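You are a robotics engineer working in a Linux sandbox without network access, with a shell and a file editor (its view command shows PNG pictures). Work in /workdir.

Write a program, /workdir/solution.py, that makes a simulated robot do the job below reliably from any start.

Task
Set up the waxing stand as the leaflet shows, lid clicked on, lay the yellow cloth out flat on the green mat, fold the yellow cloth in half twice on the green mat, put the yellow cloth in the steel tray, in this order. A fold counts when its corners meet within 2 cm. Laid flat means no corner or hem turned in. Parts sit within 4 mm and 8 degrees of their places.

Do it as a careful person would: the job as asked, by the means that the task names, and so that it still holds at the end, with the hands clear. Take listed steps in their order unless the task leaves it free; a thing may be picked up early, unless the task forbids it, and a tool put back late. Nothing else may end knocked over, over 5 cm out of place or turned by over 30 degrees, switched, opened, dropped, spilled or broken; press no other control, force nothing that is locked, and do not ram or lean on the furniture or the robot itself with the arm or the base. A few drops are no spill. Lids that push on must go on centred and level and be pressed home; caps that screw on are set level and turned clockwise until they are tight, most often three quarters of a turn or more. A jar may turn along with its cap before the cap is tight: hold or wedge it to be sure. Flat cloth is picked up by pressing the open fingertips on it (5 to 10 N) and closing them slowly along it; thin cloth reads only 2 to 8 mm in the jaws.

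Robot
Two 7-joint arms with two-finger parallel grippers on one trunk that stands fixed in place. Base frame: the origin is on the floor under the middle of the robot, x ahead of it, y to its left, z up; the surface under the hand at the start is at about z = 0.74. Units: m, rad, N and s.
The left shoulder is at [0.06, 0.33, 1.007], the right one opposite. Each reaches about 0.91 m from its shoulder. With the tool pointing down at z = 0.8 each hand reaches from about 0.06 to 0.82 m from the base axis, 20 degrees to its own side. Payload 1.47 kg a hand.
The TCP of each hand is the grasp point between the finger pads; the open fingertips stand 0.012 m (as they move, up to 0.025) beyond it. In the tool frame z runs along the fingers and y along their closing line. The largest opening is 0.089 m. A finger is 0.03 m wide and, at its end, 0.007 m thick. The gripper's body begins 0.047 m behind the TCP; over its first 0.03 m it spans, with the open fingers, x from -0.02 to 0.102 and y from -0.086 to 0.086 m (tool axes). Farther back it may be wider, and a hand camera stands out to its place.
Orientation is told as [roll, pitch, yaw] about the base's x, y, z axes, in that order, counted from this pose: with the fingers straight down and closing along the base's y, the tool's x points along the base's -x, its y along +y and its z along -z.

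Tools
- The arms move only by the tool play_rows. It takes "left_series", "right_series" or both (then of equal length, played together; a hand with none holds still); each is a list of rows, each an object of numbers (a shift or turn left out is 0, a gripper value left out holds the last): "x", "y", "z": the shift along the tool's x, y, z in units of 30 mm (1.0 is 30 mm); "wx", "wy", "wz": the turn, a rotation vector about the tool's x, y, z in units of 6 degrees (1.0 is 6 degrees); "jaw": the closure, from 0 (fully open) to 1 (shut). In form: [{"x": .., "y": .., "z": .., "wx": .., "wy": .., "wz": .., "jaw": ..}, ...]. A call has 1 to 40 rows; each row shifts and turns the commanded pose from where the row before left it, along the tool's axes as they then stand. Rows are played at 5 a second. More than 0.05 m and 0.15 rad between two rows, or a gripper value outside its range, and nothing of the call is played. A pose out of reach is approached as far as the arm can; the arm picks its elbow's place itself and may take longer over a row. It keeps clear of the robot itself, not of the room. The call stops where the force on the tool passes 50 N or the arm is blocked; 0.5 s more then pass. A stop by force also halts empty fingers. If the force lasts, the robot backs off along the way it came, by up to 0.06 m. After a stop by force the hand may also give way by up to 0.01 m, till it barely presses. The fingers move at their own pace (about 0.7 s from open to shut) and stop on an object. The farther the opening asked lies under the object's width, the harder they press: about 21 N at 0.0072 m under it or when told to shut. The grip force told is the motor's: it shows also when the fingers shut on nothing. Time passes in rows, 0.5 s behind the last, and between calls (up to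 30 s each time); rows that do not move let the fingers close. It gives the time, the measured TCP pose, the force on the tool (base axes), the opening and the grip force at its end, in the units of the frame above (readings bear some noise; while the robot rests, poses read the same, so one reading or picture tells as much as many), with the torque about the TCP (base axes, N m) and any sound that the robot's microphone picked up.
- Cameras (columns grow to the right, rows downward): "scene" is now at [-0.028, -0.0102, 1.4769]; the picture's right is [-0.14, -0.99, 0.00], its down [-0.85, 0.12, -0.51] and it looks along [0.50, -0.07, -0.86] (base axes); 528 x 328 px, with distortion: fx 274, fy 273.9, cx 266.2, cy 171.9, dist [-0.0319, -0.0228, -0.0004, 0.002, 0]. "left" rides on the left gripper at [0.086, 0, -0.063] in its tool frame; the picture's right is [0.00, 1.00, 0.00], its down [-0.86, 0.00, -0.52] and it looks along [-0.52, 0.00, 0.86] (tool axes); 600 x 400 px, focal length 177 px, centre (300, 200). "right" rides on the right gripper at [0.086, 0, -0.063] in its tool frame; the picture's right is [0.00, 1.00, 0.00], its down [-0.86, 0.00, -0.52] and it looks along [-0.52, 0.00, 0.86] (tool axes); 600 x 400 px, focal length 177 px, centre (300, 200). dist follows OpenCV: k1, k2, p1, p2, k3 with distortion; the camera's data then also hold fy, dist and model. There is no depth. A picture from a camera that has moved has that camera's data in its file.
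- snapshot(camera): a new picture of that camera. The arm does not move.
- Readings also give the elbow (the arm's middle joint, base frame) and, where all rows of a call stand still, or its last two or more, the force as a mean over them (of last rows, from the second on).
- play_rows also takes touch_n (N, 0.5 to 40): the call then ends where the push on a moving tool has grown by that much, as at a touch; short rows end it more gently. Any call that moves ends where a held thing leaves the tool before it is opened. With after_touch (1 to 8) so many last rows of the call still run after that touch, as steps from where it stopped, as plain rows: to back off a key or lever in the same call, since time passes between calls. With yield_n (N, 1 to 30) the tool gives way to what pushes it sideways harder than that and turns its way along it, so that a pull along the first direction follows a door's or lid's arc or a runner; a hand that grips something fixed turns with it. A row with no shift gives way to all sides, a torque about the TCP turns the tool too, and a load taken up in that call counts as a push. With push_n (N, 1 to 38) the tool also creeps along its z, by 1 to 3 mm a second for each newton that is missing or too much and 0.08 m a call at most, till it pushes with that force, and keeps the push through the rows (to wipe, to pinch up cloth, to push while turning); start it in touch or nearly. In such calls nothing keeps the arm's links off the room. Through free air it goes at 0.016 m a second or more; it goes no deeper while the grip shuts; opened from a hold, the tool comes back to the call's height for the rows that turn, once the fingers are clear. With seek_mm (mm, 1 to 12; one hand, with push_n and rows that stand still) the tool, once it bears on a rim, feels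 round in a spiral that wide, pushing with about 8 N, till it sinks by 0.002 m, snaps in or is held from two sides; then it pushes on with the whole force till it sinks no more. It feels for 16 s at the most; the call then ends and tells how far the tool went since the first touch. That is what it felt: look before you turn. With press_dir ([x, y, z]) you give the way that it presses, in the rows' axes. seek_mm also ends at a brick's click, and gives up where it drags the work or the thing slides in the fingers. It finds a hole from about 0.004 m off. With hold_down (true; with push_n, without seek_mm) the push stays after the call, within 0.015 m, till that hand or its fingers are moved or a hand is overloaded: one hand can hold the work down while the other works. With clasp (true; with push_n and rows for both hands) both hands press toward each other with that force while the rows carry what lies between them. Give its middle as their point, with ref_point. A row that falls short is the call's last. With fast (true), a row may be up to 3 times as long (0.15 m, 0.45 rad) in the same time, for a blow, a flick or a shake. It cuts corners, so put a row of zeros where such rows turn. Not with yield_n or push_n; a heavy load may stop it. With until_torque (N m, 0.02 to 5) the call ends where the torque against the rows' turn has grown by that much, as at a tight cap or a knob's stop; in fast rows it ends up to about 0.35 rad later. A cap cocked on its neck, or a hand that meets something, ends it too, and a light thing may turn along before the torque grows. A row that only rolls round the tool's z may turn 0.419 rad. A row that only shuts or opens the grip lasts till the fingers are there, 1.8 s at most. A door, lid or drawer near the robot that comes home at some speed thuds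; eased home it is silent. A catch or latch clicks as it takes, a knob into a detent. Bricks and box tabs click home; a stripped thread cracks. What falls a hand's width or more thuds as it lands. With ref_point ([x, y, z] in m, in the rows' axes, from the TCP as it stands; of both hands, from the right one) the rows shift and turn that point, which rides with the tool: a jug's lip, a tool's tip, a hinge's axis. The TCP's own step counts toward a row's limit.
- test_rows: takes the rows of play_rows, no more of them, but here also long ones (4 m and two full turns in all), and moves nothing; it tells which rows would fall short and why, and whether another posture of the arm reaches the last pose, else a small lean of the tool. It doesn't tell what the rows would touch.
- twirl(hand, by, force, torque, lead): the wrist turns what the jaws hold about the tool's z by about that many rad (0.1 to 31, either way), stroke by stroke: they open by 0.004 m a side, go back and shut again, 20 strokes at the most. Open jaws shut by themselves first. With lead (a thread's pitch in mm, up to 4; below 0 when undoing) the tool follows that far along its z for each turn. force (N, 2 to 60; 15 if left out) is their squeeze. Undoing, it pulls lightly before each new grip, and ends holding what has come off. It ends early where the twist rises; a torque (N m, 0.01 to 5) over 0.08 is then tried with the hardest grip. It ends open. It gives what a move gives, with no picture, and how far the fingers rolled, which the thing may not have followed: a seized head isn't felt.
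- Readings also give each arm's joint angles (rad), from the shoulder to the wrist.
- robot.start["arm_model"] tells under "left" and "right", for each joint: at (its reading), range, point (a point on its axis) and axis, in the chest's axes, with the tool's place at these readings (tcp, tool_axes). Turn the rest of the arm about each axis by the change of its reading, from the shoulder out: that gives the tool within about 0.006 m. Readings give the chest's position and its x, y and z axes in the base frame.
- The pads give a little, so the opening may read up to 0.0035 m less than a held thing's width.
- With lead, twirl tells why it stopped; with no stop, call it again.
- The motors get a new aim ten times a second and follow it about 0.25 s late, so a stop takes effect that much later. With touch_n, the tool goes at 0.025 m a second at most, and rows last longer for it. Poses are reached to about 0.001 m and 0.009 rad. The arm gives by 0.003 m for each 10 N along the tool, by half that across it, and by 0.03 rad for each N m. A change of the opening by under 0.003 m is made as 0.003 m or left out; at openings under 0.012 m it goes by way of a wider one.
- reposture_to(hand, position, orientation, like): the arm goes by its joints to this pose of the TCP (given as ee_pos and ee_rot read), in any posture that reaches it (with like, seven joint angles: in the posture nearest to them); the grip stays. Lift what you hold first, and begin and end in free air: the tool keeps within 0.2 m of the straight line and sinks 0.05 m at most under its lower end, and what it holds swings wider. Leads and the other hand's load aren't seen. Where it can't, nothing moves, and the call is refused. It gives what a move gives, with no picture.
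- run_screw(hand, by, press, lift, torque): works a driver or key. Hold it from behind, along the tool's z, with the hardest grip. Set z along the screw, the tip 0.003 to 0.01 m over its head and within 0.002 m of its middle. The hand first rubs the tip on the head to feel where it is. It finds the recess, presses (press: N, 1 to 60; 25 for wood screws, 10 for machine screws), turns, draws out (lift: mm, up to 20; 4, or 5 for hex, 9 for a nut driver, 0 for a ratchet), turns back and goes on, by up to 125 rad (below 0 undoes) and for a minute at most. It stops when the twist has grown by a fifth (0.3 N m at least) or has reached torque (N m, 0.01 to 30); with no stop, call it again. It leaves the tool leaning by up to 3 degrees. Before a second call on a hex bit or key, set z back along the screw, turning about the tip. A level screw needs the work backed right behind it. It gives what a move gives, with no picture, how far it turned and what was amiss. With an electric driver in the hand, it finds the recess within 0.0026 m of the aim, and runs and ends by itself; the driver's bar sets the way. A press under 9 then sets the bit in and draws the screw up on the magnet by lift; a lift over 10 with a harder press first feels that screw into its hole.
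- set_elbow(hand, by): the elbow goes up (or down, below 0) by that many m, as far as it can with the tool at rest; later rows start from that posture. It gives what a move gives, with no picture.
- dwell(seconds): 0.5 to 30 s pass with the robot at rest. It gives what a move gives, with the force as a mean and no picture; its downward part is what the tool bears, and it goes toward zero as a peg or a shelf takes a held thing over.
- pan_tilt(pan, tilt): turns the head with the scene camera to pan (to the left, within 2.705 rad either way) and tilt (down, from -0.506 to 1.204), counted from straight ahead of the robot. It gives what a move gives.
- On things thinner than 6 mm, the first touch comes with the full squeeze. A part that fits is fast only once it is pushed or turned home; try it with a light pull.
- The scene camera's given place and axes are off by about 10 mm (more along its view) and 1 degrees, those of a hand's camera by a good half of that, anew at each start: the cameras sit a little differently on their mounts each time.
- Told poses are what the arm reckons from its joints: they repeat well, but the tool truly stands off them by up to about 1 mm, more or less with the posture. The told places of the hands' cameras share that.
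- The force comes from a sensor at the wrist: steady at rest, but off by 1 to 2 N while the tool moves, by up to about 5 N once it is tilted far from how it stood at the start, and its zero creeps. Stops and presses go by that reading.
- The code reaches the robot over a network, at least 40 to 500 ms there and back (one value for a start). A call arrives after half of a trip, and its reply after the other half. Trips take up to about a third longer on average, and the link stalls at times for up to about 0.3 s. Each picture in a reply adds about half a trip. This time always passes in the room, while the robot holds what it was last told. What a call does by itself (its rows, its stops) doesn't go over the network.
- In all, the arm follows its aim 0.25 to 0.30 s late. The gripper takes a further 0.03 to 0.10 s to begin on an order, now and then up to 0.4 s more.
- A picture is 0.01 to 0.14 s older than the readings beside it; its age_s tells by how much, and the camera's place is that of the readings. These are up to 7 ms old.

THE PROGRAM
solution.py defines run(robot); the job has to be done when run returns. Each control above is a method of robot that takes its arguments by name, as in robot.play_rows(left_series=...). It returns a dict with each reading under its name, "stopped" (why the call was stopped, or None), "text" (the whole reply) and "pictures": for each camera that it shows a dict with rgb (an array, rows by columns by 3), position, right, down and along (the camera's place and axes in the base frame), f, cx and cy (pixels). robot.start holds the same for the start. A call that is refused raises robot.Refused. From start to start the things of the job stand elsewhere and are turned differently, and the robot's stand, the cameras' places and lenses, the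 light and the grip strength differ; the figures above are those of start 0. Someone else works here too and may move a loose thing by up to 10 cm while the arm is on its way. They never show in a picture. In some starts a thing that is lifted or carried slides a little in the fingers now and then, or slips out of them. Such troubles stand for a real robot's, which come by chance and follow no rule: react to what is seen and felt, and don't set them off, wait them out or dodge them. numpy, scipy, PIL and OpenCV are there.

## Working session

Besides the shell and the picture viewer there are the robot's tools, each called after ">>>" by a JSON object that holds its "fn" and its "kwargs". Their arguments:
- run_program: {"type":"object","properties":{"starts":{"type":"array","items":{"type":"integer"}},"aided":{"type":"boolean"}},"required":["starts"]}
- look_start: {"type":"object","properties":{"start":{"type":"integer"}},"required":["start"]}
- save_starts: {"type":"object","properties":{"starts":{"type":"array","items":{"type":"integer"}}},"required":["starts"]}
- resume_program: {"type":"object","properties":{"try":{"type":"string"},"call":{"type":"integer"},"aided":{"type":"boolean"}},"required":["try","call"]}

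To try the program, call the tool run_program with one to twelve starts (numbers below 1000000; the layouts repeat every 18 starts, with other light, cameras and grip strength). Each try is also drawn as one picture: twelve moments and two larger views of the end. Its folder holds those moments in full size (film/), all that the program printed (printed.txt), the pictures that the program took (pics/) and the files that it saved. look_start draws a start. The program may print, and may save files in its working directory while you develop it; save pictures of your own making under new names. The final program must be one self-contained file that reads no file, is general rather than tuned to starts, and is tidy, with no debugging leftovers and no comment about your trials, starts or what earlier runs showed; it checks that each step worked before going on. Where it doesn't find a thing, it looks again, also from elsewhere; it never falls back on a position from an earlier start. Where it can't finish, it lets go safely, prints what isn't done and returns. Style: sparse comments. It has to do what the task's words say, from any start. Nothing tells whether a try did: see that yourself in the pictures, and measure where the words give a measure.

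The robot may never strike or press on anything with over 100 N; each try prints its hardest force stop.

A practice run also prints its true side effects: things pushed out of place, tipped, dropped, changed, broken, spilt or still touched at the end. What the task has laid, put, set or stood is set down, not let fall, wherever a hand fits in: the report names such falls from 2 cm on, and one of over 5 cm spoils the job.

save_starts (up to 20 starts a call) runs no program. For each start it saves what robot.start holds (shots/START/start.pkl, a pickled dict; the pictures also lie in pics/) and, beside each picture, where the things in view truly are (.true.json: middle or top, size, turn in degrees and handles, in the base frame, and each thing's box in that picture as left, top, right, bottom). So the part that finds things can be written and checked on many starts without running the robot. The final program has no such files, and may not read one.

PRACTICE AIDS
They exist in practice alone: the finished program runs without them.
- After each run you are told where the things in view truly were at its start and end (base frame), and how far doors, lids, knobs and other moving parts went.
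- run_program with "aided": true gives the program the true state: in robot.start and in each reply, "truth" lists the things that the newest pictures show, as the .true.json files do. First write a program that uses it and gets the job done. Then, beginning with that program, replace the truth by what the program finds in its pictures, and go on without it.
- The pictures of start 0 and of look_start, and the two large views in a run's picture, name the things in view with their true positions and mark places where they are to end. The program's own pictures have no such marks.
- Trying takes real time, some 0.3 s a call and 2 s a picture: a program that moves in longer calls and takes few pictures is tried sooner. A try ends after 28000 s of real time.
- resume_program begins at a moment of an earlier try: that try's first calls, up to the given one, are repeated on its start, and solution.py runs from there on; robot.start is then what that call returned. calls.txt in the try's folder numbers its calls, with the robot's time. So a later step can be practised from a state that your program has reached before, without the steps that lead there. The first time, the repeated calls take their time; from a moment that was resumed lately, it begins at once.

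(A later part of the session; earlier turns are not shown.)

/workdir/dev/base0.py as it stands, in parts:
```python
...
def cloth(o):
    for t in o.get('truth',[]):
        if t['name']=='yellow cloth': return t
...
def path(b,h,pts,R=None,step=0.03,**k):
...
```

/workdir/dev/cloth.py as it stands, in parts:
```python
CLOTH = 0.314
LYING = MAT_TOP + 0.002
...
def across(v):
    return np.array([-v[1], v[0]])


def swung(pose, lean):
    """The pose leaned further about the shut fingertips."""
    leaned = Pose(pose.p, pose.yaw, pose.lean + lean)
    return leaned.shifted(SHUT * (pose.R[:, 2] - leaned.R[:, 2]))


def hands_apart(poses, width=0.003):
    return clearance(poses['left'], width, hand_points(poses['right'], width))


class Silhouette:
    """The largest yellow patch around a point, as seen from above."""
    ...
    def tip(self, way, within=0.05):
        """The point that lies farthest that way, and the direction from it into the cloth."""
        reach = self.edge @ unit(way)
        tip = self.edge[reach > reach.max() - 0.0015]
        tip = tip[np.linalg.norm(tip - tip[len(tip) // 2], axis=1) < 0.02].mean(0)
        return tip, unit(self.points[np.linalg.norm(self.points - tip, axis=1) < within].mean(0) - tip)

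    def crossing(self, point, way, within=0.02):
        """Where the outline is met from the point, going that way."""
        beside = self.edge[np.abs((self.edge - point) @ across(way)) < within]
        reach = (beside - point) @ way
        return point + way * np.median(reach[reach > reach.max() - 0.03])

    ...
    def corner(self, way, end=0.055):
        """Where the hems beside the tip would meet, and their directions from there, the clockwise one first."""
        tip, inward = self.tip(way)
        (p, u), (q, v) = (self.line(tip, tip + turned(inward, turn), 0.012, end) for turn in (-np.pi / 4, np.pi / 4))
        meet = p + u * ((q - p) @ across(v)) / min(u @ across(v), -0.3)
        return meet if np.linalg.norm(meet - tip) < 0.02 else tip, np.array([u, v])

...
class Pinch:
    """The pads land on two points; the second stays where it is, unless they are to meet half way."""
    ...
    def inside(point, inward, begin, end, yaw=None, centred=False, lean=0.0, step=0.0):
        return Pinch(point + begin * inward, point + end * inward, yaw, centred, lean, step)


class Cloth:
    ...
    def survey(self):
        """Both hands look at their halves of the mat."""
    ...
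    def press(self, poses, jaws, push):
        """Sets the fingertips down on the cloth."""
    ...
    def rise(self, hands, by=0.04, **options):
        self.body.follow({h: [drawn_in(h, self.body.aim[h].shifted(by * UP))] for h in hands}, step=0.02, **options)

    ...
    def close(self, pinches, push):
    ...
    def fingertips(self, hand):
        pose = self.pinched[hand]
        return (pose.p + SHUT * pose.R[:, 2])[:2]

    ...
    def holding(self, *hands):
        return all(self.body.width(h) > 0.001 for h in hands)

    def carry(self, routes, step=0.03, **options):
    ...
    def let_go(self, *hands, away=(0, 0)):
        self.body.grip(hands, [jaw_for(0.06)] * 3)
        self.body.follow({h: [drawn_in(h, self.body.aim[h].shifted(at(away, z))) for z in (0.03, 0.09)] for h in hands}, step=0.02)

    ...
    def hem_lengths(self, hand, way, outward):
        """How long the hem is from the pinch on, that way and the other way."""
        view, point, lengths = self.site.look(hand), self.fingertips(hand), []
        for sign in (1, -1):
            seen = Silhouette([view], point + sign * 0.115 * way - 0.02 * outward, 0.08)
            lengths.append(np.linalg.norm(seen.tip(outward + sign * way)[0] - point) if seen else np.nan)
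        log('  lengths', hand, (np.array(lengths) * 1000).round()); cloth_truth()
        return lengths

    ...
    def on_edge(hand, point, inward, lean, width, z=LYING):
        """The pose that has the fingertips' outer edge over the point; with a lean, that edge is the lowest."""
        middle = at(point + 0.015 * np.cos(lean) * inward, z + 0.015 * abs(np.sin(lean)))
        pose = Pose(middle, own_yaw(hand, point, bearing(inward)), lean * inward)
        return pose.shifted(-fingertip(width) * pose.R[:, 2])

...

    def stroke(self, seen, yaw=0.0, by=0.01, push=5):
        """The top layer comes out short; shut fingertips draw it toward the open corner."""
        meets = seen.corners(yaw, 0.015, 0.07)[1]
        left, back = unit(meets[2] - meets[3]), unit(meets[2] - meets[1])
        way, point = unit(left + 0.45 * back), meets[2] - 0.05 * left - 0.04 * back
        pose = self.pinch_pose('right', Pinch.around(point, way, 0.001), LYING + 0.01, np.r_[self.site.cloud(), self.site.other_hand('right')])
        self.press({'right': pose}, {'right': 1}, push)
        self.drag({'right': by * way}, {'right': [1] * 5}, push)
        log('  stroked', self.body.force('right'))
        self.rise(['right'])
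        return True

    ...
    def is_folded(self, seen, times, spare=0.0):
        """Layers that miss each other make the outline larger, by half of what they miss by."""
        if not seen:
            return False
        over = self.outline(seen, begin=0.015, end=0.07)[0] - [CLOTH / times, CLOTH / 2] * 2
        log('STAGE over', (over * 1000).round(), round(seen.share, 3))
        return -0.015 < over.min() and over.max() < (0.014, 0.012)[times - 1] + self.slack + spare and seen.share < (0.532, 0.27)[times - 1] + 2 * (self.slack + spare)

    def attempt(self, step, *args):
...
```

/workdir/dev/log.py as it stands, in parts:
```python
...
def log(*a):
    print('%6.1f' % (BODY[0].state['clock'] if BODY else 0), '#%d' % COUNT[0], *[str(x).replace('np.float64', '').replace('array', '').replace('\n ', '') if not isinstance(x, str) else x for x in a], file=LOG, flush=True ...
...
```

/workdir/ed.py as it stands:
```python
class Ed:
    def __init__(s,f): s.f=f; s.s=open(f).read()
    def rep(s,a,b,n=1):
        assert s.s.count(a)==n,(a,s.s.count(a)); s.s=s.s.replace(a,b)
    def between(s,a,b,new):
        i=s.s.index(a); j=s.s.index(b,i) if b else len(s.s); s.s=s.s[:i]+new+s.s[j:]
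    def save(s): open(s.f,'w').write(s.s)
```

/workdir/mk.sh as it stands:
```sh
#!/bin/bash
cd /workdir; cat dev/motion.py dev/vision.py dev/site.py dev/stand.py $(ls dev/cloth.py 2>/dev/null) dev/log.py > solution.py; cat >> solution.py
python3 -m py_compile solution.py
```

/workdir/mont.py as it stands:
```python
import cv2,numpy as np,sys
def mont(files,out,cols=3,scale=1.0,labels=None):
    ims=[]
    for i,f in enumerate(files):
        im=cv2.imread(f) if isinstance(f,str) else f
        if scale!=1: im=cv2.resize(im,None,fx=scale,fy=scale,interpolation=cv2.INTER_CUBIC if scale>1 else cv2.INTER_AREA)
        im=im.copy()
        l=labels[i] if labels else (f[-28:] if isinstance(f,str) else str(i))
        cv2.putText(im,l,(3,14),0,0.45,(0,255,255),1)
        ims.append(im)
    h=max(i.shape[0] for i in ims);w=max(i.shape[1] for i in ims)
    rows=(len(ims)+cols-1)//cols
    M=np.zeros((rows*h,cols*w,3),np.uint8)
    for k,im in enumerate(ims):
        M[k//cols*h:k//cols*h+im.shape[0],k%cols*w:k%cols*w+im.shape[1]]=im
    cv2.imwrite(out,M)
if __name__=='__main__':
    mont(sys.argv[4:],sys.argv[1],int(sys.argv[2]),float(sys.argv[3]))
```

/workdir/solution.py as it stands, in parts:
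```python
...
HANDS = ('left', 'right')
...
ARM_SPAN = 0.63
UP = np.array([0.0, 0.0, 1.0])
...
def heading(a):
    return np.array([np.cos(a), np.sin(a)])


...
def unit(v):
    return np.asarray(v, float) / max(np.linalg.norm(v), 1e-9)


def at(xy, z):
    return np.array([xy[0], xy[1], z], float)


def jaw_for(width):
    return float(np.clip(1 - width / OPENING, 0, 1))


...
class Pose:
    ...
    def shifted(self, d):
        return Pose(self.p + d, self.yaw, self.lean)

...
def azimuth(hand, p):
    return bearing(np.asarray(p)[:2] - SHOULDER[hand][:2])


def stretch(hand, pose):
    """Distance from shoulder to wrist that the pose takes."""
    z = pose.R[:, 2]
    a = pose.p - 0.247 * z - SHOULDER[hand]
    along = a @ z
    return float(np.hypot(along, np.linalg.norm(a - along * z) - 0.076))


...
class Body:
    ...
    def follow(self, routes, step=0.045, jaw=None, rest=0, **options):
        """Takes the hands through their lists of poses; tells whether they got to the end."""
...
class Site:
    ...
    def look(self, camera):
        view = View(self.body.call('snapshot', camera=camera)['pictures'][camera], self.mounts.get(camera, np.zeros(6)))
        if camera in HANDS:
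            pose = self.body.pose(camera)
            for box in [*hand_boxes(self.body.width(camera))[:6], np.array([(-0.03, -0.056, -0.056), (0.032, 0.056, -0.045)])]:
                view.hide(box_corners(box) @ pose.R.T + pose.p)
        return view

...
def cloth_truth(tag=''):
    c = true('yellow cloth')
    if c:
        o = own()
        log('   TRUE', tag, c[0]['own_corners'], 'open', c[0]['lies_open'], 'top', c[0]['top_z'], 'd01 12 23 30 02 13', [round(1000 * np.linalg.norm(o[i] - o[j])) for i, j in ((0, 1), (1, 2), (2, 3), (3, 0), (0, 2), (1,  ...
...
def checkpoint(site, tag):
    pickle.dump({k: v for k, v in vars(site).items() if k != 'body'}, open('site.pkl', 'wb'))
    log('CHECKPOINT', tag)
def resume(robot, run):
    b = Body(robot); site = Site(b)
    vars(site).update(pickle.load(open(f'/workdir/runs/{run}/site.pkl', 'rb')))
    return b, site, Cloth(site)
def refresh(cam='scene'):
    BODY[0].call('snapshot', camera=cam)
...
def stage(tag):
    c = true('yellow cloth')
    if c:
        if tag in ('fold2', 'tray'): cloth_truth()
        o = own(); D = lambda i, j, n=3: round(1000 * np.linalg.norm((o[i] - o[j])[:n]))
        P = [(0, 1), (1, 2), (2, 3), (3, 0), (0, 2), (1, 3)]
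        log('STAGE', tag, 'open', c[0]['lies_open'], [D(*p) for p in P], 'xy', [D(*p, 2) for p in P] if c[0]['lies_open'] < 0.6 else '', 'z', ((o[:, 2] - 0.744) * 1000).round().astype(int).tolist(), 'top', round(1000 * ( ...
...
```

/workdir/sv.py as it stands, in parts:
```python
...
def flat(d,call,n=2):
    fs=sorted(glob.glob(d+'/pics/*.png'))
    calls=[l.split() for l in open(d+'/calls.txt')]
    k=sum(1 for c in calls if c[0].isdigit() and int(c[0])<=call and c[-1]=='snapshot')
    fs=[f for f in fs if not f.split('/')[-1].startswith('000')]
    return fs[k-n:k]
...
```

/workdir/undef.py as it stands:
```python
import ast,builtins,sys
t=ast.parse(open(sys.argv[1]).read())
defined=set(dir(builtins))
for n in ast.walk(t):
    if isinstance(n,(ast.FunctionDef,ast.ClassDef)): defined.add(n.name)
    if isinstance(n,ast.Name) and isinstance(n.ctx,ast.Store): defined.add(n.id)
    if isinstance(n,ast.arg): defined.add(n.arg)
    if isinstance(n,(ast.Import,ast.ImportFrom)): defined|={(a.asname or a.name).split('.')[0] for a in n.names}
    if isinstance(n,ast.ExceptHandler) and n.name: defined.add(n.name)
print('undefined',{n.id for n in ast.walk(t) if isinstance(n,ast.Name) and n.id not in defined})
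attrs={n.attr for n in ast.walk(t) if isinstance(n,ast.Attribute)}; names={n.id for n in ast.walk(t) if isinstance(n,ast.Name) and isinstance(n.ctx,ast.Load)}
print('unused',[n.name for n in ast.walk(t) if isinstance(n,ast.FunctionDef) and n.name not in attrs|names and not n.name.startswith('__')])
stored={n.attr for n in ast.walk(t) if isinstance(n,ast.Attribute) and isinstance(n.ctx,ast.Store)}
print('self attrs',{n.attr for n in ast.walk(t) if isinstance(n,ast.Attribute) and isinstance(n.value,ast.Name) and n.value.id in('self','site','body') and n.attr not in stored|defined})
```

```bash
cd /workdir; ./st.sh 115 | cut -c1-420; python3 f3.py 115 | cut -c1-130; grep -h -A2 "passed its limit" runs/115_*/log.txt | cut -c1-260
```

```text
== 115_start0 
  #68 rough 0.84/24 anew 0.89/26 tug 0.99/6 flat? 1.022 [3 6 3 5] [[-2 -2 -3][-1 -1 -7]] True missed fold_once 
  #123 F1 0.96 [284, 308] flat? 0.98 [3 5 4 6] [[ 5 9 24][-7 -2 -8]] True tug 0.99/11 missed fold_once 
  #159 F1 0.97 [283, 308] flat? 0.983 [4 5 3 4] [[ 6 8 24][-7 -4 -8]] True tug 0.98/12 
  #194 F1 0.49 [2, 5] over [-1 6 11 5] 0.516 FOLD2 0.28 max30 over [ 5 13 18 5] 0.291 FOLD2 0.28 max34 over [ 4 11 18 6] 0.291 TRAY 0.27 max23 over [ 2 -0 7 -5] 0.254 TRAY 0.27 max23 over [ 3 4 9 -1] 0.264 DONE 531
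== 115_start1 
  #89 rough 0.78/27 missed lay_anew tug 0.78/27 
  #116 rough 0.75/24 anew 0.9/25 tug 1.0/4 flat? 1.03 [3 2 1 3] [[-3 -4 -4][-5 -3 -2]] True 
  #166 F1 0.51 [4, 5] over [5 6 5 4] 0.525 FOLD2 0.26 max16 over [6 6 4 4] 0.265 FOLD2 0.26 max19 over [5 8 6 6] 0.267 TRAY 0.25 max4 over [-8 -0 -0 -8] 0.241 TRAY 0.25 max4 over [-7 -0 1 -7] 0.244 DONE 593
== 115_start10 
  #70 rough 0.82/23 anew 0.89/28 tug 0.98/8 flat? 1.015 [2 4 6 3] [[-0 -1 -4][-2 -0 1]] True 
  #122 F1 0.5 [2, 8] over [0 8 5 3] 0.515 FOLD2 0.28 max42 over [ 4 20 3 5] 0.284 FOLD2 0.27 max41 over [ 5 24 -0 4] 0.282 TRAY 0.27 max41 over [ 2 11 1 -12] 0.253 TRAY 0.27 max41 over [-0 12 4 -8] 0.261 DONE 407
== 115_start11 
  #73 rough 0.82/20 anew 0.9/25 tug 1.0/6 flat? 1.03 [4 5 4 3] [[ -3 -2 -5][-10 -4 -0]] True 
  #123 F1 0.51 [1, 2] over [5 6 9 5] 0.526 FOLD2 0.26 max25 over [ 0 3 20 7] 0.275 FOLD2 0.26 max26 over [-4 3 14 7] 0.268 TRAY 0.26 max17 over [-10 -4 12 -6] 0.246 TRAY 0.26 max18 over [-9 -3 15 -0] 0.253 DONE 459
== 115_start13 
  #89 rough 0.85/26 FORCE anew 0.94/24 tug 1.0/8 flat? 1.007 [2 5 3 5] [[-1 -1 -3][ 0 1 -2]] True missed fold_once 
  #148 F1 0.92 [282, 289] tug 0.94/15 
  #181 F1 0.51 [2, 6] over [4 6 7 5] 0.519 FOLD2 0.28 max47 over [ 5 -4 27 -2] 0.288 FOLD2 0.28 max46 over [ 0 14 29 3] 0.287 TRAY 0.28 max40 over [-1 5 3 -2] 0.259 TRAY 0.28 max40 over [-2 9 7 -2] 0.268 DONE 517
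== 115_start15 missed open_up 
  #69 rough 0.27/41 missed lay_anew tug 0.27/41 missed lay_anew 
  #159 rough 0.8/31 anew 0.9/25 tug 0.95/12 flat? 1.0 [9 3 8 7] [[-2 9 -1][-7 -3 2]] True missed fold_once 
  #216 F1 0.88 [274, 279] CRASH
== 115_start17 
  #89 rough 0.86/11 anew 0.9/25 tug 1.0/4 flat? 1.021 [3 4 2 4] [[-1 -2 -3][-6 -4 -0]] True 
  #142 F1 0.52 [1, 6] over [3 0 6 4] 0.516 <reach x3> FOLD2 0.27 max22 over [12 5 8 2] 0.276 FOLD2 0.28 max22 over [9 3 4 2] 0.275 TRAY 0.27 max17 over [ 6 10 4 -5] 0.252 TRAY 0.27 max17 over [ 5 11 5 -5] 0.257 DONE 474
== 115_start2 
  #71 rough 0.81/14 anew 0.9/26 tug 0.99/6 flat? 1.018 [5 3 3 4] [[-2 -3 -2][-4 -1 -2]] True 
  #118 F1 0.51 [5, 6] over [1 6 7 2] 0.518 FOLD2 0.31 max146 over [ 31 53 1 -10] 0.318
== 115_start3 
  #65 rough 0.84/21 anew 0.9/25 tug 0.99/8 flat? 1.016 [2 6 5 6] [[-2 -0 -3][ 1 -2 -4]] True 
  #112 F1 0.5 [2, 5] over [-2 6 8 4] 0.514 FOLD2 0.3 max106 over [ 7 51 -9 -2] 0.322
== 115_start5 
  #94 rough 0.84/22 anew 0.91/25 tug 1.0/3 flat? 1.021 [3 3 1 3] [[-2 -3 -3][-5 -2 1]] True 
  #141 F1 0.51 [1, 2] over [1 4 7 4] 0.515 missed fold_again FOLD2 0.47 max299 over [-24 1 -11 2] 0.477 over [133 1 146 2] 0.477
== 115_start8 
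  #65 rough 0.85/19 anew 0.92/25 tug 0.99/7 flat? 1.011 [ 3 10 3 5] [[-0 -2 -3][-2 -0 -3]] True 
  #118 F1 0.51 [3, 16] over [-2 5 7 4] 0.512 FOLD2 0.25 max17 over [1 4 4 2] 0.26 FOLD2 0.26 max22 over [1 6 3 2] 0.26 TRAY 0.26 max16 over [-3 1 -0 -3] 0.242 TRAY 0.26 max16 over [-3 0 1 -4] 0.244 DONE 398
== 115_start9 
  #79 rough 0.82/28 anew 0.87/30 tug 0.96/16 flat? 0.994 [3 5 5 6] [[-2 5 12][-0 -2 0]] True 
  #130 F1 0.5 [4, 5] over [ 2 7 12 7] 0.52 FORCE FOLD2 0.27 max14 over [ 7 12 9 1] 0.275 FOLD2 0.27 max17 over [ 7 14 7 4] 0.276 TRAY 0.27 max18 over [ 1 4 -1 -8] 0.248 TRAY 0.27 max18 over [ 3 5 2 -6] 0.255 DONE 404
115_start0 [] ] right 0.1 
   before (  1, 158,  4) (  2, 159,  3) (  0,-158,  5) ( -3,-158,  1)
        [0.0027, 0.0021]   left [153 146]   right [146 132]
   hang   (  3,  21, 32) ( 10,  21, 19) (  4, -19, 28) (-16, -25, 31)
   down   (  3,   2,  5) (  6,  13,  3) (  4,  -7,  1) (-14,  -9,  2)
   fold2  (  3,   2,  5) (  6,  14,  3) (  4,  -7,  1) (-14,  -9,  2) max 30  [ 5. 13. 18.  5.] 0.291

   fold2  (  1,   6,  3) (  7,  15,  3) (  4, -10,  1) (-14, -12,  2) max 34  [ 4. 11. 18.  6.] 0.291
   tray   ( -3,  -6,  5) ( 11,   8,  4) (  4,  -5,  2) (-12,   3,  3) max 23  [ 2. -0.  7. -5.] 0.254
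   tray   ( -3,  -5,  5) ( 10,   7,  4) (  4,  -5,  2) (-12,   2,  3) max 23  [ 3.  4.  9. -1.] 0.264
115_start1 [] ] right 0.1 
   before ( -3, 159,  2) (  1, 159,  1) ( -2,-159,  1) (  3,-158,  1)
        [0.004, 0.0017]   left [151 153]   right [142 142]
   hang   (  0,   7, 28) ( 10,  10, 23) ( -6, -10, 26) ( -5,  -8, 21)
   down   (  0,   1,  4) (  2,   4,  3) ( -5,  -9,  1) (  3,   3,  2)
   fold2  (  0,   1,  4) (  2,   5,  3) ( -5,  -9,  1) (  3,   3,  2) max 16  [6. 6. 4. 4.] 0.265

   fold2  (  0,   6,  3) (  2,   5,  2) ( -5, -12,  1) (  3,   1,  1) max 19  [5. 8. 6. 6.] 0.267
   tray   (  0,  -1,  6) ( -1,   1,  5) (  0,  -1,  2) (  2,   1,  3) max 4  [-8. -0. -0. -8.] 0.241
   tray   (  0,  -1,  6) ( -1,   1,  5) (  0,  -1,  2) (  2,   1,  3) max 4  [-7. -0.  1. -7.] 0.244
115_start10 [] ] right 0.1 
   before ( -2, 158,  9) ( -2, 158,  1) (  1,-158,  1) (  3,-159,  1)
        [0.0016, 0.002]   left [145 145]   right [134 143]
   hang   ( -9,  18, 41) (-17,   6, 32) (  9, -10, 27) ( 18, -15,  9)
   down   (-17,  -9,  6) (-21,  -3,  1) ( 10,  -4,  1) ( 28,  15,  1)
   fold2  (-10, -11,  7) (-13,  -5,  1) (  2,   0,  1) ( 21,  17,  1) max 42  [ 4. 20.  3.  5.] 0.284

   fold2  (-11,  -6,  8) (-14,  -5,  1) (  3,  -3,  1) ( 22,  15,  1) max 41  [ 5. 24. -0.  4.] 0.282
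   tray   ( -9, -11,  9) (-11,  -8,  2) (  2,   1,  2) ( 18,  19,  2) max 41  [  2.  11.   1. -12.] 0.253
   tray   (-10, -11, 11) (-11,  -8,  2) (  2,   1,  2) ( 18,  18,  2) max 41  [-0. 12.  4. -8.] 0.261
115_start11 [] ] left 0.1 
   before ( -2, 160,  2) ( -2, 158,  1) (  1,-160,  2) (  3,-158,  1)
        [0.0021, 0.0016]   left [140 141]   right [152 144]
   hang   (  0,   8, 36) ( -7,   9, 27) (  3, -20, 42) (  5,   2, 40)
   down   (  6,  12,  2) (  1,  21,  1) ( -4, -17,  1) ( -3, -16,  2)
   fold2  (  4,   3,  2) ( -2,  16,  1) ( -1, -10,  1) ( -2, -10,  2) max 25  [ 0.  3. 20.  7.] 0.275

   fold2  (  3,   8,  2) ( -1,  14,  1) (  0, -12,  1) ( -1, -12,  2) max 26  [-4.  3. 14.  7.] 0.268
   tray   (  4,   1,  4) ( -6,  10,  3) (  0,  -6,  2) (  1,  -5,  2) max 17  [-10.  -4.  12.  -6.] 0.246
   tray   (  4,   1,  5) ( -6,  11,  3) (  0,  -6,  2) (  0,  -5,  2) max 18  [-9. -3. 15. -0.] 0.253
115_start13 [] ] left 0.1 
   before ( -2, 157,  2) ( -2, 159,  1) (  4,-158,  6) (  1,-159,  1)
        [0.002, 0.002]   left [143 136]   right [151 147]
   hang   ( -2,  14, 31) ( 15,   9,  1) ( -3, -13, 35) (-11, -10, 25)
   down   (  0,  -1,  4) ( 16,  23,  1) ( -8, -17,  1) ( -7,  -5,  7)
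   fold2  (  0,  -1,  5) ( 16,  23,  1) ( -8, -17,  1) ( -7,  -5,  7) max 47  [ 5. -4. 27. -2.] 0.288

   fold2  ( -1,   5,  4) ( 16,  21,  1) ( -7, -19,  1) ( -6,  -7,  6) max 46  [ 0. 14. 29.  3.] 0.287
   tray   (  0,  -1,  5) ( 21,   9,  2) (-15,  -9,  2) ( -7,   1,  8) max 40  [-1.  5.  3. -2.] 0.259
   tray   (  1,   0,  5) ( 21,   9,  2) (-15,  -9,  2) ( -7,   1,  8) max 40  [-2.  9.  7. -2.] 0.268
115_start17 [] ] left 0.08 
   before ( -1, 159,  1) ( -2, 159,  1) ( -2,-159,  1) (  4,-160,  1)
        [0.002, 0.0016]   left [142 142]   right [155 151]
   hang   (  1,   8, 40) ( -3,   6, 27) ( -3, -10, 31) (  4,  -4, 26)
   down   ( -7,   0,  2) ( -9,   8,  1) (  5,  -8,  1) ( 10,   0,  1)
   fold2  ( -6,   1,  2) ( -9,   8,  1) (  5,  -9,  1) ( 10,   0,  1) max 22  [12.  5.  8.  2.] 0.276

   fold2  ( -7,   6,  2) ( -9,   6,  1) (  5, -10,  1) ( 10,  -1,  1) max 22  [9. 3. 4. 2.] 0.275
   tray   ( -5,   1,  3) ( -9,   2,  2) (  6,  -5,  2) (  6,   4,  3) max 17  [ 6. 10.  4. -5.] 0.252
   tray   ( -5,   0,  3) ( -9,   2,  2) (  6,  -6,  2) (  7,   4,  3) max 17  [ 5. 11.  5. -5.] 0.257
115_start2 [] ] right 0.1 
   before (  2, 157,  1) (  6, 161,  1) ( -4,-161,  4) ( -4,-157,  1)
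        [0.0023, 0.0016]   left [145 156]   right [137 146]
   hang   (-61,  48, 36) ( 39, -27,  1) (-59,  41, 31) ( 81, -64,  1)
   down   (-62,   7,  1) ( 57,  34,  1) (-68,  -2,  1) ( 73, -38,  0)
   fold2  (-62,   7,  1) ( 57,  34,  1) (-68,  -2,  1) ( 73, -38,  0) max 146  [ 31.  53.   1. -10.] 0.318
115_start3 [] ] right 0.1 
   before (  0, 158,  2) (  2, 157,  1) (  1,-156,  2) ( -3,-159,  1)
        [0.0015, 0.0015]   left [153 140]   right [152 139]
   hang   (-39,  44, 26) ( 59, -38,  1) (-34,  32, 27) ( 14, -39,  1)
   down   (-43,  -1,  5) ( 63,  -8,  1) (-35,   1,  1) ( 14,   8,  1)
   fold2  (-43,  -1,  5) ( 63,  -8,  1) (-35,   1,  1) ( 14,   9,  1) max 106  [ 7. 51. -9. -2.] 0.322
115_start5 [] ] right 0.1 
   before (  1, 159,  5) (  1, 159,  4) ( -2,-159,  1) (  0,-159,  1)
        [0.0018, 0.0021]   left [156 147]   right [170 140]
   fold2  (  2, 143,  5) (  2, 151,  6) ( -2,-148,  1) ( -3,-147,  1) max 299  [-24.   1. -11.   2.] 0.477
115_start8 [] ] right 0.1 
   before ( -3, 161,  8) (  6, 150,  0) ( -1,-154,  3) ( -3,-156,  1)
        [0.0032, 0.0017]   left [147 149]   right [155 141]
   hang   (  8,  24, 33) (  9,  10, 35) ( -4, -25, 38) (-12,  -8, 26)
   down   (  2,   1, 16) (  5,   2,  2) ( -4,  -7,  1) ( -5,   5,  1)
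   fold2  (  2,   0, 15) (  5,   2,  2) ( -4,  -8,  1) ( -5,   4,  1) max 17  [1. 4. 4. 2.] 0.26

   fold2  (  1,   7, 16) (  6,   1,  2) ( -3,  -9,  1) ( -4,   3,  1) max 22  [1. 6. 3. 2.] 0.26
   tray   ( -1,   4, 12) (  8,  -5,  4) ( -2,  -4,  1) ( -5,   5,  3) max 16  [-3.  1. -0. -3.] 0.242
   tray   ( -2,   3, 12) (  8,  -4,  4) ( -2,  -3,  1) ( -5,   5,  3) max 16  [-3.  0.  1. -4.] 0.244
115_start9 [] ] right 0.1 
   before (  1, 158,  8) (  2, 160,  4) (  0,-158,  3) ( -3,-158,  1)
        [0.0036, 0.0017]   left [147 145]   right [144 141]
   hang   (  2,  15, 29) ( -2,  12, 22) (  3, -16, 29) ( -2, -11, 20)
   down   (  0,   1, 11) ( -5,   5,  6) (  3,  -7,  1) (  4,   2,  1)
   fold2  (  0,  -1, 10) ( -5,   4,  6) (  2,  -7,  1) (  3,   2,  1) max 14  [ 7. 12.  9.  1.] 0.275

   fold2  ( -1,   5,  6) ( -5,   5,  4) (  3, -10,  1) (  4,  -1,  1) max 17  [ 7. 14.  7.  4.] 0.276
   tray   ( -5,  -8, 11) ( -2,   4,  7) (  3,  -1,  2) (  5,   5,  3) max 18  [ 1.  4. -1. -8.] 0.248
   tray   ( -6,  -8, 10) ( -2,   3,  7) (  2,  -2,  2) (  5,   5,  3) max 18  [ 3.  5.  2. -6.] 0.255
 221.6 #98    >> play_rows ['stopped in row 1 (right hand): the force on the tool passed its limit at 50 N (the readings are from after the stop); the commanded pose is now the measured one']
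 221.6 #98       was left (([ 0.54,  0.46,  0.42,  2.11, -0.3 ,  0.63, -0.34]), ([ 0.3487, -0.0788,  0.7696])) now [ 0.53  0.45  0.42  2.11 -0.3   0.63 -0.34] [ 0.3497 -0.0793  0.7704] [-0.0007 -0.0051] [-0.3  0.8  2.5]
 221.6 #98       was right (([ 0.2 , -0.09, -0.32,  2.83, -0.07,  0.41, -1.69]), ([ 0.3615, -0.362 ,  0.7688])) now [ 0.2  -0.09 -0.32  2.83 -0.07  0.41 -1.68] [ 0.3611 -0.3622  0.7688] [-0.0181  0.0009] [0.7 0.  1. ]
--
 294.1 #150    >> play_rows ['stopped in row 7 (right hand): the force on the tool passed its limit at 50 N (the readings are from after the stop); the commanded pose is now the measured one']
 294.1 #150       was left (([ 0.55,  0.87,  0.29,  1.36, -0.19,  1.02,  0.85]), ([ 0.5123, -0.1136,  0.7696])) now [ 0.56  0.87  0.29  1.36 -0.19  1.01  0.85] [ 0.5129 -0.1154  0.7702] [-0.091  0.001] [ 0.1 -0.1  0. ]
 294.1 #150       was right (([ 1.54,  0.18, -1.01,  2.68, -1.13,  0.05, -1.44]), ([ 0.385 , -0.1113,  0.7722])) now [ 1.53  0.15 -0.99  2.69 -1.1   0.08 -1.48] [ 0.382  -0.1134  0.7728] [0.3871 0.0034] [-0.7 -0.1  3.3]
```

```bash
cd /workdir && python3 - <<'E'
import glob,re
for f in sorted(glob.glob('runs/11[0-5]_*/log.txt')):
    L=open(f).read().split('\n')
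    for i,l in enumerate(L):
        if ('flat?' in l or 'STAGE tug' in l) and i+1<len(L) and 'imbalance' in L[i+1]:
            blk=[]
            for m in L[i+1:i+12]:
                blk.append(m)
                if 'lifted' in m: break
            imb=[m for m in blk if 'imbalance' in m]
            pin=[m for m in blk if 'pinched' in m]
            if not pin or 'lifted' not in blk[-1]: continue
            P=eval(re.sub(r'\s+',' ',pin[0].split('pinched')[1]).replace('[ ','[').replace(' ]',']').replace(' ,',','))
            if len(P)<2: continue
            print(f[5:-8].replace('_start','.'),len(imb),re.sub(r'\s+',' ',imb[-1].split('imbalance')[1]),[(round(p[0][0],2),round(p[0][2]*1000-743,1),max(map(abs,p[1]))) for p in P],blk[-1].split('lifted')[1])
E
grep -n "#112\|#111\|#113" runs/115_start3/log.txt | cut -c1-200 | head; sed -n 108,114p runs/115_start3/calls.txt | cut -c1-120
```

```text
110.0 2  [-0.19 0.09] [(8.1), (9.7)] [(0.46, 26.0, 0.0), (0.48, 25.2, 0.01)]  [0.0021, 0.0]
110.10 2  [0.07 0.06] [(9.4), (9.1)] [(0.52, 26.7, 0.0), (0.52, 26.2, 0.01)]  [0.002, 0.002]
110.11 4  [0. 0.12] [(8.8), (9.2)] [(0.55, 25.9, 0.0), (0.54, 25.8, 0.01)]  [0.0021, 0.0023]
110.2 2  [ 0.2 -0.01] [(8.4), (9.3)] [(0.52, 25.9, 0.0), (0.52, 25.7, 0.01)]  [0.002, 0.002]
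110.3 2  [ 0.04 -0.05] [(7.9), (9.6)] [(0.49, 26.0, 0.0), (0.49, 25.9, 0.0)]  [0.0025, 0.002]
110.5 1  [ 0.06 -0.08] [(9.2), (8.8)] [(0.53, 26.0, 0.0), (0.52, 25.5, 0.01)]  [0.0021, 0.0021]
110.8 5  [-0.11 0.13] [(9.2), (8.5)] [(0.48, 25.8, 0.0), (0.48, 26.4, 0.01)]  [0.0021, 0.0021]
110.8 2  [ 0.15 -0.01] [(8.5), (8.7)] [(0.48, 26.1, 0.01), (0.48, 26.1, 0.0)]  [0.0021, 0.0021]
110.9 2  [-0.04 -0.21] [(8.5), (9.0)] [(0.41, 25.3, 0.0), (0.41, 26.2, 0.01)]  [0.0, 0.002]
112.109 3  [-0.17 -0.01] [(8.2), (10.2)] [(0.57, 26.1, 0.01), (0.55, 25.6, 0.0)]  [0.002, 0.0]
112.112 2  [ 0.21 -0. ] [(8.5), (9.7)] [(0.46, 26.0, 0.0), (0.46, 26.0, 0.01)]  [0.0019, 0.0019]
112.116 1  [ 0.25 -0.25] [(8.6), (8.8)] [(0.47, 26.2, 0.0), (0.47, 26.3, 0.0)]  [0.002, 0.002]
112.117 3  [0.08 0.02] [(7.8), (8.0)] [(0.41, 25.4, 0.01), (0.42, 25.5, 0.0)]  [0.0019, 0.0019]
112.125 4  [ 0.08 -0.25] [(8.9), (8.3)] [(0.66, 25.8, 0.0), (0.66, 25.7, 0.0)]  [0.002, 0.002]
114.0 3  [ 0.19 -0.08] [(8.7), (9.2)] [(0.46, 26.1, 0.0), (0.46, 26.3, 0.0)]  [0.0021, 0.0105]
114.1 1  [ 0.11 -0.07] [(9.4), (8.5)] [(0.57, 27.3, 0.01), (0.57, 26.1, 0.0)]  [0.0021, 0.0021]
114.10 5  [ 0.26 -0.1 ] [(9.7), (7.7)] [(0.52, 26.7, 0.0), (0.52, 25.8, 0.0)]  [0.002, 0.002]
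114.11 2  [0.25 0.03] [(10.6), (7.7)] [(0.57, 25.8, 0.01), (0.57, 25.9, 0.0)]  [0.0021, 0.0021]
114.13 2  [ 0.1 -0.13] [(8.9), (7.6)] [(0.41, 26.3, 0.01), (0.41, 25.9, 0.0)]  [0.0023, 0.0101]
114.15 3  [-0.12 0.03] [(8.6), (9.3)] [(0.62, 26.3, 0.0), (0.62, 25.8, 0.01)]  [0.002, 0.002]
114.17 2  [-0.18 -0.18] [(7.2), (9.7)] [(0.67, 25.9, 0.01), (0.67, 26.5, 0.0)]  [0.002, 0.002]
114.2 2  [0.06 0.08] [(9.4), (9.1)] [(0.52, 25.8, 0.0), (0.52, 26.3, 0.01)]  [0.0085, 0.0096]
114.3 5  [0.45 0.13] [(10.0), (9.6)] [(0.51, 26.3, 0.01), (0.51, 26.1, 0.0)]  [0.0025, 0.002]
114.9 4  [ 0.15 -0.2 ] [(10.1), (9.7)] [(0.41, 25.9, 0.0), (0.41, 26.5, 0.0)]  [0.0025, 0.0101]
115.0 3  [-0.1 -0.16] [(8.3), (8.3)] [(0.46, 26.2, 0.0), (0.46, 25.4, 0.01)]  [0.0021, 0.0]
115.0 3  [0.12 0.03] [(8.3), (8.7)] [(0.46, 26.1, 0.01), (0.46, 25.1, 0.01)]  [0.0021, 0.0]
115.0 4  [-0.07 -0.16] [(8.5), (10.5)] [(0.47, 25.9, 0.0), (0.46, 25.9, 0.01)]  [0.0021, 0.0021]
115.1 2  [ 0.16 -0.16] [(9.6), (9.3)] [(0.57, 27.0, 0.01), (0.57, 26.4, 0.0)]  [0.0021, 0.0021]
115.10 2  [-0.02 -0.12] [(7.9), (9.1)] [(0.52, 26.6, 0.01), (0.52, 26.1, 0.01)]  [0.002, 0.002]
115.11 5  [ 0.23 -0.19] [(9.6), (10.2)] [(0.57, 26.0, 0.01), (0.57, 25.8, 0.0)]  [0.0021, 0.0023]
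115.13 2  [ 0.09 -0.15] [(8.6), (8.4)] [(0.41, 26.4, 0.0), (0.41, 25.5, 0.0)]  [0.002, 0.002]
115.13 4  [0.06 0.15] [(9.7), (8.3)] [(0.41, 26.4, 0.01), (0.42, 25.7, 0.01)]  [0.002, 0.002]
115.15 2  [0.05 0.21] [(8.5), (9.5)] [(0.61, 26.4, 0.0), (0.62, 25.7, 0.01)]  [0.002, 0.002]
115.17 5  [ 0.01 -0.22] [(9.1), (9.7)] [(0.67, 25.8, 0.0), (0.67, 26.5, 0.0)]  [0.002, 0.002]
115.2 2  [ 0.23 -0.14] [(8.8), (9.4)] [(0.52, 25.4, 0.0), (0.51, 26.0, 0.02)]  [0.002, 0.002]
115.3 1  [-0.12 -0.17] [(9.1), (8.3)] [(0.51, 25.9, 0.0), (0.51, 25.9, 0.01)]  [0.002, 0.002]
115.5 2  [ 0.01 -0.18] [(8.7), (8.8)] [(0.52, 26.1, 0.01), (0.52, 25.8, 0.0)]  [0.0021, 0.0021]
115.8 3  [0.24 0.15] [(8.8), (8.3)] [(0.51, 25.9, 0.0), (0.51, 26.4, 0.0)]  [0.0023, 0.0021]
115.9 2  [-0.13 -0.01] [(8.3), (8.4)] [(0.41, 25.9, 0.01), (0.41, 26.0, 0.0)]  [0.002, 0.002]
64: 248.6 #112 survey 0.514 True blunt [5. 5. 5. 4.] sides [309. 156. 315. 155.]
65: 248.6 #112    TRUE  [[0.414, 0.244, 0.745], [0.416, 0.243, 0.744], [0.411, -0.073, 0.744], [0.415, -0.07, 0.745]] open 0.5 top 0.76 d01 12 23 30 02 13 [2, 316, 5, 314, 317, 313]
66: 248.6 #112 STAGE fold1 open 0.5 [2, 316, 5, 314, 317, 313] xy [2, 316, 5, 314, 317, 313] z [1, 0, 0, 1] top 16
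67: 248.6 #112 STAGE over [-2.  6.  8.  4.] 0.514
68: 248.6 #112 fold 2 [0.4067 0.0867] [0.5627 0.0857] right 0.1 0.010491551099786958
108 243.3 s play_rows
109 246.0 s play_rows
110 248.6 s play_rows
111 248.9 s snapshot
112 249.2 s snapshot
113 254.2 s play_rows
114 255.5 s set_elbow
```

```bash
cd /workdir && for s in 13 15; do grep -A14 "flat?" runs/115_start$s/log.txt | grep -v imbalance | cut -c1-210 | head -12; done; grep -h "lengths" runs/11[2-5]_*/log.txt | wc -l
```

```text
 256.9 #121 flat? 1.007 [2. 5. 3. 5.] [[-1. -1. -3.][ 0.  1. -2.]] True
 272.7 #126 pinched [(([ 0.4069, -0.0713,  0.7694]), ([ 0., -0.]), 0.002), (([ 0.4093, -0.3593,  0.7685]), ([ 0., -0.]), 0.002)]
 274.0 #127 lifted [0.002, 0.002]
 274.0 #127    TRUE  [[0.262, -0.056, 0.745], [0.55, -0.054, 0.746], [0.551, -0.37, 0.749], [0.269, -0.372, 0.744]] open 0.92 top 0.762 d01 12 23 30 02 13 [288, 316, 282, 316, 427, 424]
 274.0 #128   lengths left [147. 144.]
 274.0 #128    TRUE  [[0.262, -0.056, 0.745], [0.55, -0.054, 0.746], [0.551, -0.37, 0.749], [0.269, -0.372, 0.744]] open 0.92 top 0.762 d01 12 23 30 02 13 [288, 316, 282, 316, 427, 424]
 274.0 #129   lengths right [147. 126.]
 274.0 #129    TRUE  [[0.262, -0.056, 0.745], [0.55, -0.054, 0.746], [0.551, -0.37, 0.749], [0.269, -0.372, 0.744]] open 0.92 top 0.762 d01 12 23 30 02 13 [288, 316, 282, 316, 427, 424]
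 434.3 #190 flat? 1.0 [9. 3. 8. 7.] [[-2.  9. -1.][-7. -3.  2.]] True
 450.9 #195 pinched [(([0.6137, 0.1321, 0.7694]), ([ 0., -0.]), 0.0053), (([ 0.6172, -0.1592,  0.7687]), ([0.  , 0.01]), 0.004)]
 452.3 #196 lifted [0.002, 0.002]
 452.3 #196    TRUE  [[0.471, -0.171, 0.745], [0.474, 0.144, 0.744], [0.753, 0.144, 0.744], [0.747, -0.16, 0.749]] open 0.88 top 0.76 d01 12 23 30 02 13 [315, 279, 304, 276, 423, 409]
 452.3 #197   lengths left [138. 135.]
 452.3 #197    TRUE  [[0.471, -0.171, 0.745], [0.474, 0.144, 0.744], [0.753, 0.144, 0.744], [0.747, -0.16, 0.749]] open 0.88 top 0.76 d01 12 23 30 02 13 [315, 279, 304, 276, 423, 409]
 452.3 #198   lengths right [134. 113.]
 452.3 #198    TRUE  [[0.471, -0.171, 0.745], [0.474, 0.144, 0.744], [0.753, 0.144, 0.744], [0.747, -0.16, 0.749]] open 0.88 top 0.76 d01 12 23 30 02 13 [315, 279, 304, 276, 423, 409]
116
```

```bash
cd /workdir && cat sv.py | head -40; python3 - <<'E'
import sys; sys.path.insert(0,'.')
import cv2,glob,numpy as np
from sv import flat
ims=[]
for d,c in (('runs/115_start13',129),('runs/115_start15',198)):
    r=flat(d,c,1); print(type(r))
E
```

```text
import sys,glob,cv2,re,json,numpy as np
from mont import mont
# sv.py cols scale run:call ... ; the survey pair that ends with that call, laid flat
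import importlib.util
src=open('dev/motion.py').read()+open('dev/vision.py').read()
exec(src)
def pic(f):
    j=json.load(open(f[:-4]+'.json')); j['rgb']=cv2.imread(f)[...,::-1]; return j
def flat(d,call,n=2):
    fs=sorted(glob.glob(d+'/pics/*.png'))
    calls=[l.split() for l in open(d+'/calls.txt')]
    k=sum(1 for c in calls if c[0].isdigit() and int(c[0])<=call and c[-1]=='snapshot')
    fs=[f for f in fs if not f.split('/')[-1].startswith('000')]
    return fs[k-n:k]
if __name__=='__main__':
    ims=[];names=[]
    for a in sys.argv[3:]:
        r,c=a.split(':'); d=glob.glob('runs/'+r.replace('_','_start'))[0]
        import pickle
        S=pickle.load(open((glob.glob(d+'/site.pkl') or ['runs/038_start0/site.pkl'])[0],'rb'))
        plan=Plan(S['mat'][:2]-0.22,S['mat'][:2]+0.22,0.001); tot=0;W=0
        for f in flat(d,int(c)):
            cam=f.split('_')[-1][:-4]; v=View(pic(f),S['mounts'].get(cam,np.zeros(6)))
            laid=np.stack([plan.of(v,np.ascontiguousarray(v.rgb[...,i]),0.745) for i in (2,1,0)],-1)
            w=(np.isfinite(laid[...,0])/np.linalg.norm(level(plan.xy,0.745)-v.position,axis=-1)**40)[...,None]
            tot=tot+w*np.nan_to_num(laid);W=W+w
        im=(tot/np.maximum(W,1e-9))[::-1,::-1]; im=np.clip(im*220/np.percentile(im,97),0,255)
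        ims.append(np.ascontiguousarray(im.astype(np.uint8)));names.append(a)
    mont(ims,'v/a.png',int(sys.argv[1]),float(sys.argv[2]),names)
<class 'list'>
<class 'list'>
```

```bash
cd /workdir && python3 - <<'E'
import sys; sys.path.insert(0,'.')
import cv2,glob,numpy as np
from sv import flat
from mont import mont
ims=[cv2.imread(flat(d,c,1)[0]) for d,c in (('runs/115_start13',129),('runs/115_start15',198))]
for s in (1,9):
    L=[l for l in open(f'runs/115_start{s}/log.txt') if 'closeup' in l]
    c=int(L[0].split()[1][1:]); ims.append(cv2.imread(flat(f'runs/115_start{s}',c,1)[0]))
mont(ims,'v/a.png',2,1.0,['13','15','1 close','9 close'])
E
```

```text
(no output)
```

View /workdir/v/a.png

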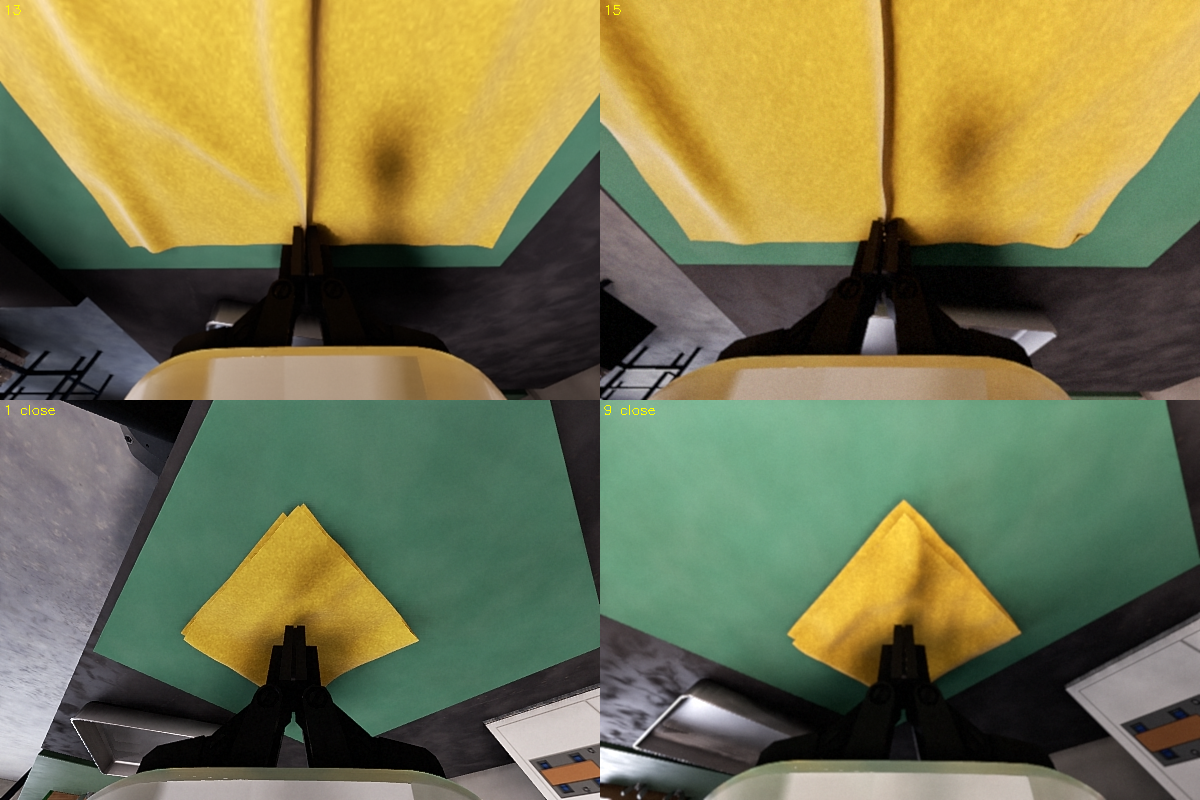

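```bash
cd /workdir && cp dev/cloth.py dev/cloth_v15.py && python3 - <<'E'
from ed import Ed
e=Ed('dev/cloth.py')
e.rep('''            seen = Silhouette([view], point + sign * 0.115 * way - 0.02 * outward, 0.08)
            lengths.append(np.linalg.norm(seen.tip(outward + sign * way)[0] - point) if seen else np.nan)
''','''            seen = Silhouette([view], point + sign * 0.115 * way - 0.02 * outward, 0.08, least=0.2)
            lengths.append(sign * way @ (seen.crossing(point - 0.02 * outward, sign * way) - point) if seen else np.nan)
''')
e.rep('''    def stroke(self''','''    def tilted(self, poses, near):
        """Leans the hands along their jaws as far as the reach needs, and the near one away from the other."""
        poses = dict(poses)
        for hand, pose in poses.items():
            way = heading(azimuth(hand, pose.p))
            for lean in np.arange(0, 0.9, 0.02):
                poses[hand] = swung(pose, lean * way)
                if stretch(hand, poses[hand]) < ARM_SPAN:
                    break
        for _ in range(20):
            if hands_apart(poses) > 0.012:
                break
            poses[near] = swung(poses[near], [0.03, 0])
        return poses

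    def scoop(self, seen, deep=0.033, outside=0.008):
        """Takes the left end by its corners; the outer pads come in along the mat, so that they catch both layers."""
        body, width = self.body, deep + outside
        meets = seen.corners(begin=0.015, end=0.07)[1]
        left = unit(meets[1] + meets[2] - meets[0] - meets[3])
        ahead, middle = -across(left), (meets[0] + meets[1]) / 2
        near, far = HANDS if middle[1] < -0.03 and middle[0] > 0.64 or middle[1] < -0.15 else HANDS[::-1]
        corners, inward = {near: meets[2], far: meets[1]}, {near: ahead, far: -ahead}
        hems = {h: seen.crossing(corners[h] + 0.015 * inward[h], left, 0.01) for h in HANDS}
        places = {h: hems[h] - 0.009 * inward[h] + (outside - width / 2) * left for h in HANDS}
        for lean in np.arange(0.06, -0.5, -0.02):
            poses = {far: self.on_edge(far, places[far], inward[far], lean, width, LYING + 0.006)}
            if stretch(far, poses[far].shifted(0.04 * UP)) < ARM_SPAN:
                break
        for lean in np.arange(0.1, 0.7, 0.02):
            poses[near] = self.on_edge(near, places[near], inward[near], lean, width, LYING + 0.004)
            if hands_apart(poses, width) > 0.014 and stretch(near, poses[near].shifted(0.04 * UP)) < ARM_SPAN:
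                break
        log('fold 2', hems[near], hems[far], near, round(lean, 2), poses[far].lean.round(2), hands_apart(poses, width))
        jaws = {h: jaw_for(width) for h in HANDS}
        for hand in (near, far):
            self.press({hand: swung(poses[hand], -0.03 * left)}, {hand: jaws[hand]}, 8)
        refresh(near); refresh(far)
        self.close({h: Pinch.inside(hems[h], -left, -outside, deep) for h in HANDS}, 8)
        refresh(near); refresh(far)
        return near, left, {h: [(self.fingertips(h) - corners[h]) @ v for v in (ahead, left)] for h in HANDS}

    def lay_over(self, near, left, offsets, kind=0):
        body, top = self.body, CLOTH - 0.012
        far, ahead = HANDS[near == 'left'], -across(left)
        grip = np.mean([self.fingertips(h) for h in HANDS], 0)
        end = np.array([grip[0], self.centre[1] + 0.1])

        def move(places, z, **options):
            poses = self.tilted({h: self.pinched[h].shifted(at(places[h] - self.fingertips(h), z)) for h in HANDS}, near)
            self.carry({h: [p] for h, p in poses.items()}, **options)
            log('   at', [(p.p.round(3), p.lean.round(2)) for p in poses.values()], round(hands_apart(poses), 3), [body.width(h) for h in HANDS])

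        def spots(middle):
            return {h: self.fingertips(h) - grip + middle for h in HANDS}

        move(spots(grip - 0.02 * left), 0.1)
        move(spots(end + 0.03 * left), top, rest=3)
        refresh(near); cloth_truth('hang')
        for aside, z in ((0, top - 0.04), (-0.05, top - 0.055), (-0.2, 0.1)):
            move(spots(end + aside * left), z, step=0.025)
        ends = {}
        for hand, sign in ((near, -1), (far, 1)):
            seen = Silhouette([self.site.look(hand)], end - 0.03 * left, 0.13)
            ends[hand] = seen.corner(left + sign * ahead)[0]
        log('   ends', ends[near], ends[far]); cloth_truth('half')
        ahead = unit(ends[far] - ends[near])
        left = across(ahead)
        goals = {h: ends[h] + offsets[h][0] * ahead + offsets[h][1] * left for h in HANDS}
        spare = np.linalg.norm(goals[far] - goals[near]) - np.linalg.norm(self.fingertips(far) - self.fingertips(near))
        goals = {near: goals[near] + spare / 2 * ahead, far: goals[far] - spare / 2 * ahead}
        for back, z in ((0.09, 0.09), (0.03, 0.05), (0, (0.008, 0.02, 0.008)[kind])):
            move({h: goals[h] - back * left for h in HANDS}, z, step=0.02)
        refresh(near); refresh(far); cloth_truth('down')
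        body.follow({h: [body.aim[h].shifted(at(0.012 * left, 0))] for h in HANDS}, step=0.004, jaw=jaw_for(0.03))
        refresh(near); refresh(far); cloth_truth('down')
        self.rise(HANDS)
        return True

    def stroke(self''')
e.save()
E
cat > dev/run_x.py <<'E'
@guarded
def run(robot):
    b,site,c=resume(robot,'115_start3'); checkpoint(site,'')
    seen=c.survey()
    r=c.scoop(seen); log(r)
    if c.holding(*HANDS): c.attempt(c.lay_over,*r)
    else: c.let_go(*HANDS)
    seen=c.survey(); stage('fold2'); c.is_folded(seen,2)
E
./mk.sh < dev/run_x.py; python3 undef.py solution.py
```

```text
undefined set()
unused ['variant', 'verbose', 'calibrated', 'on_level', 'set_up', 'stroke', 'close_up', 'finish']
self attrs set()
```

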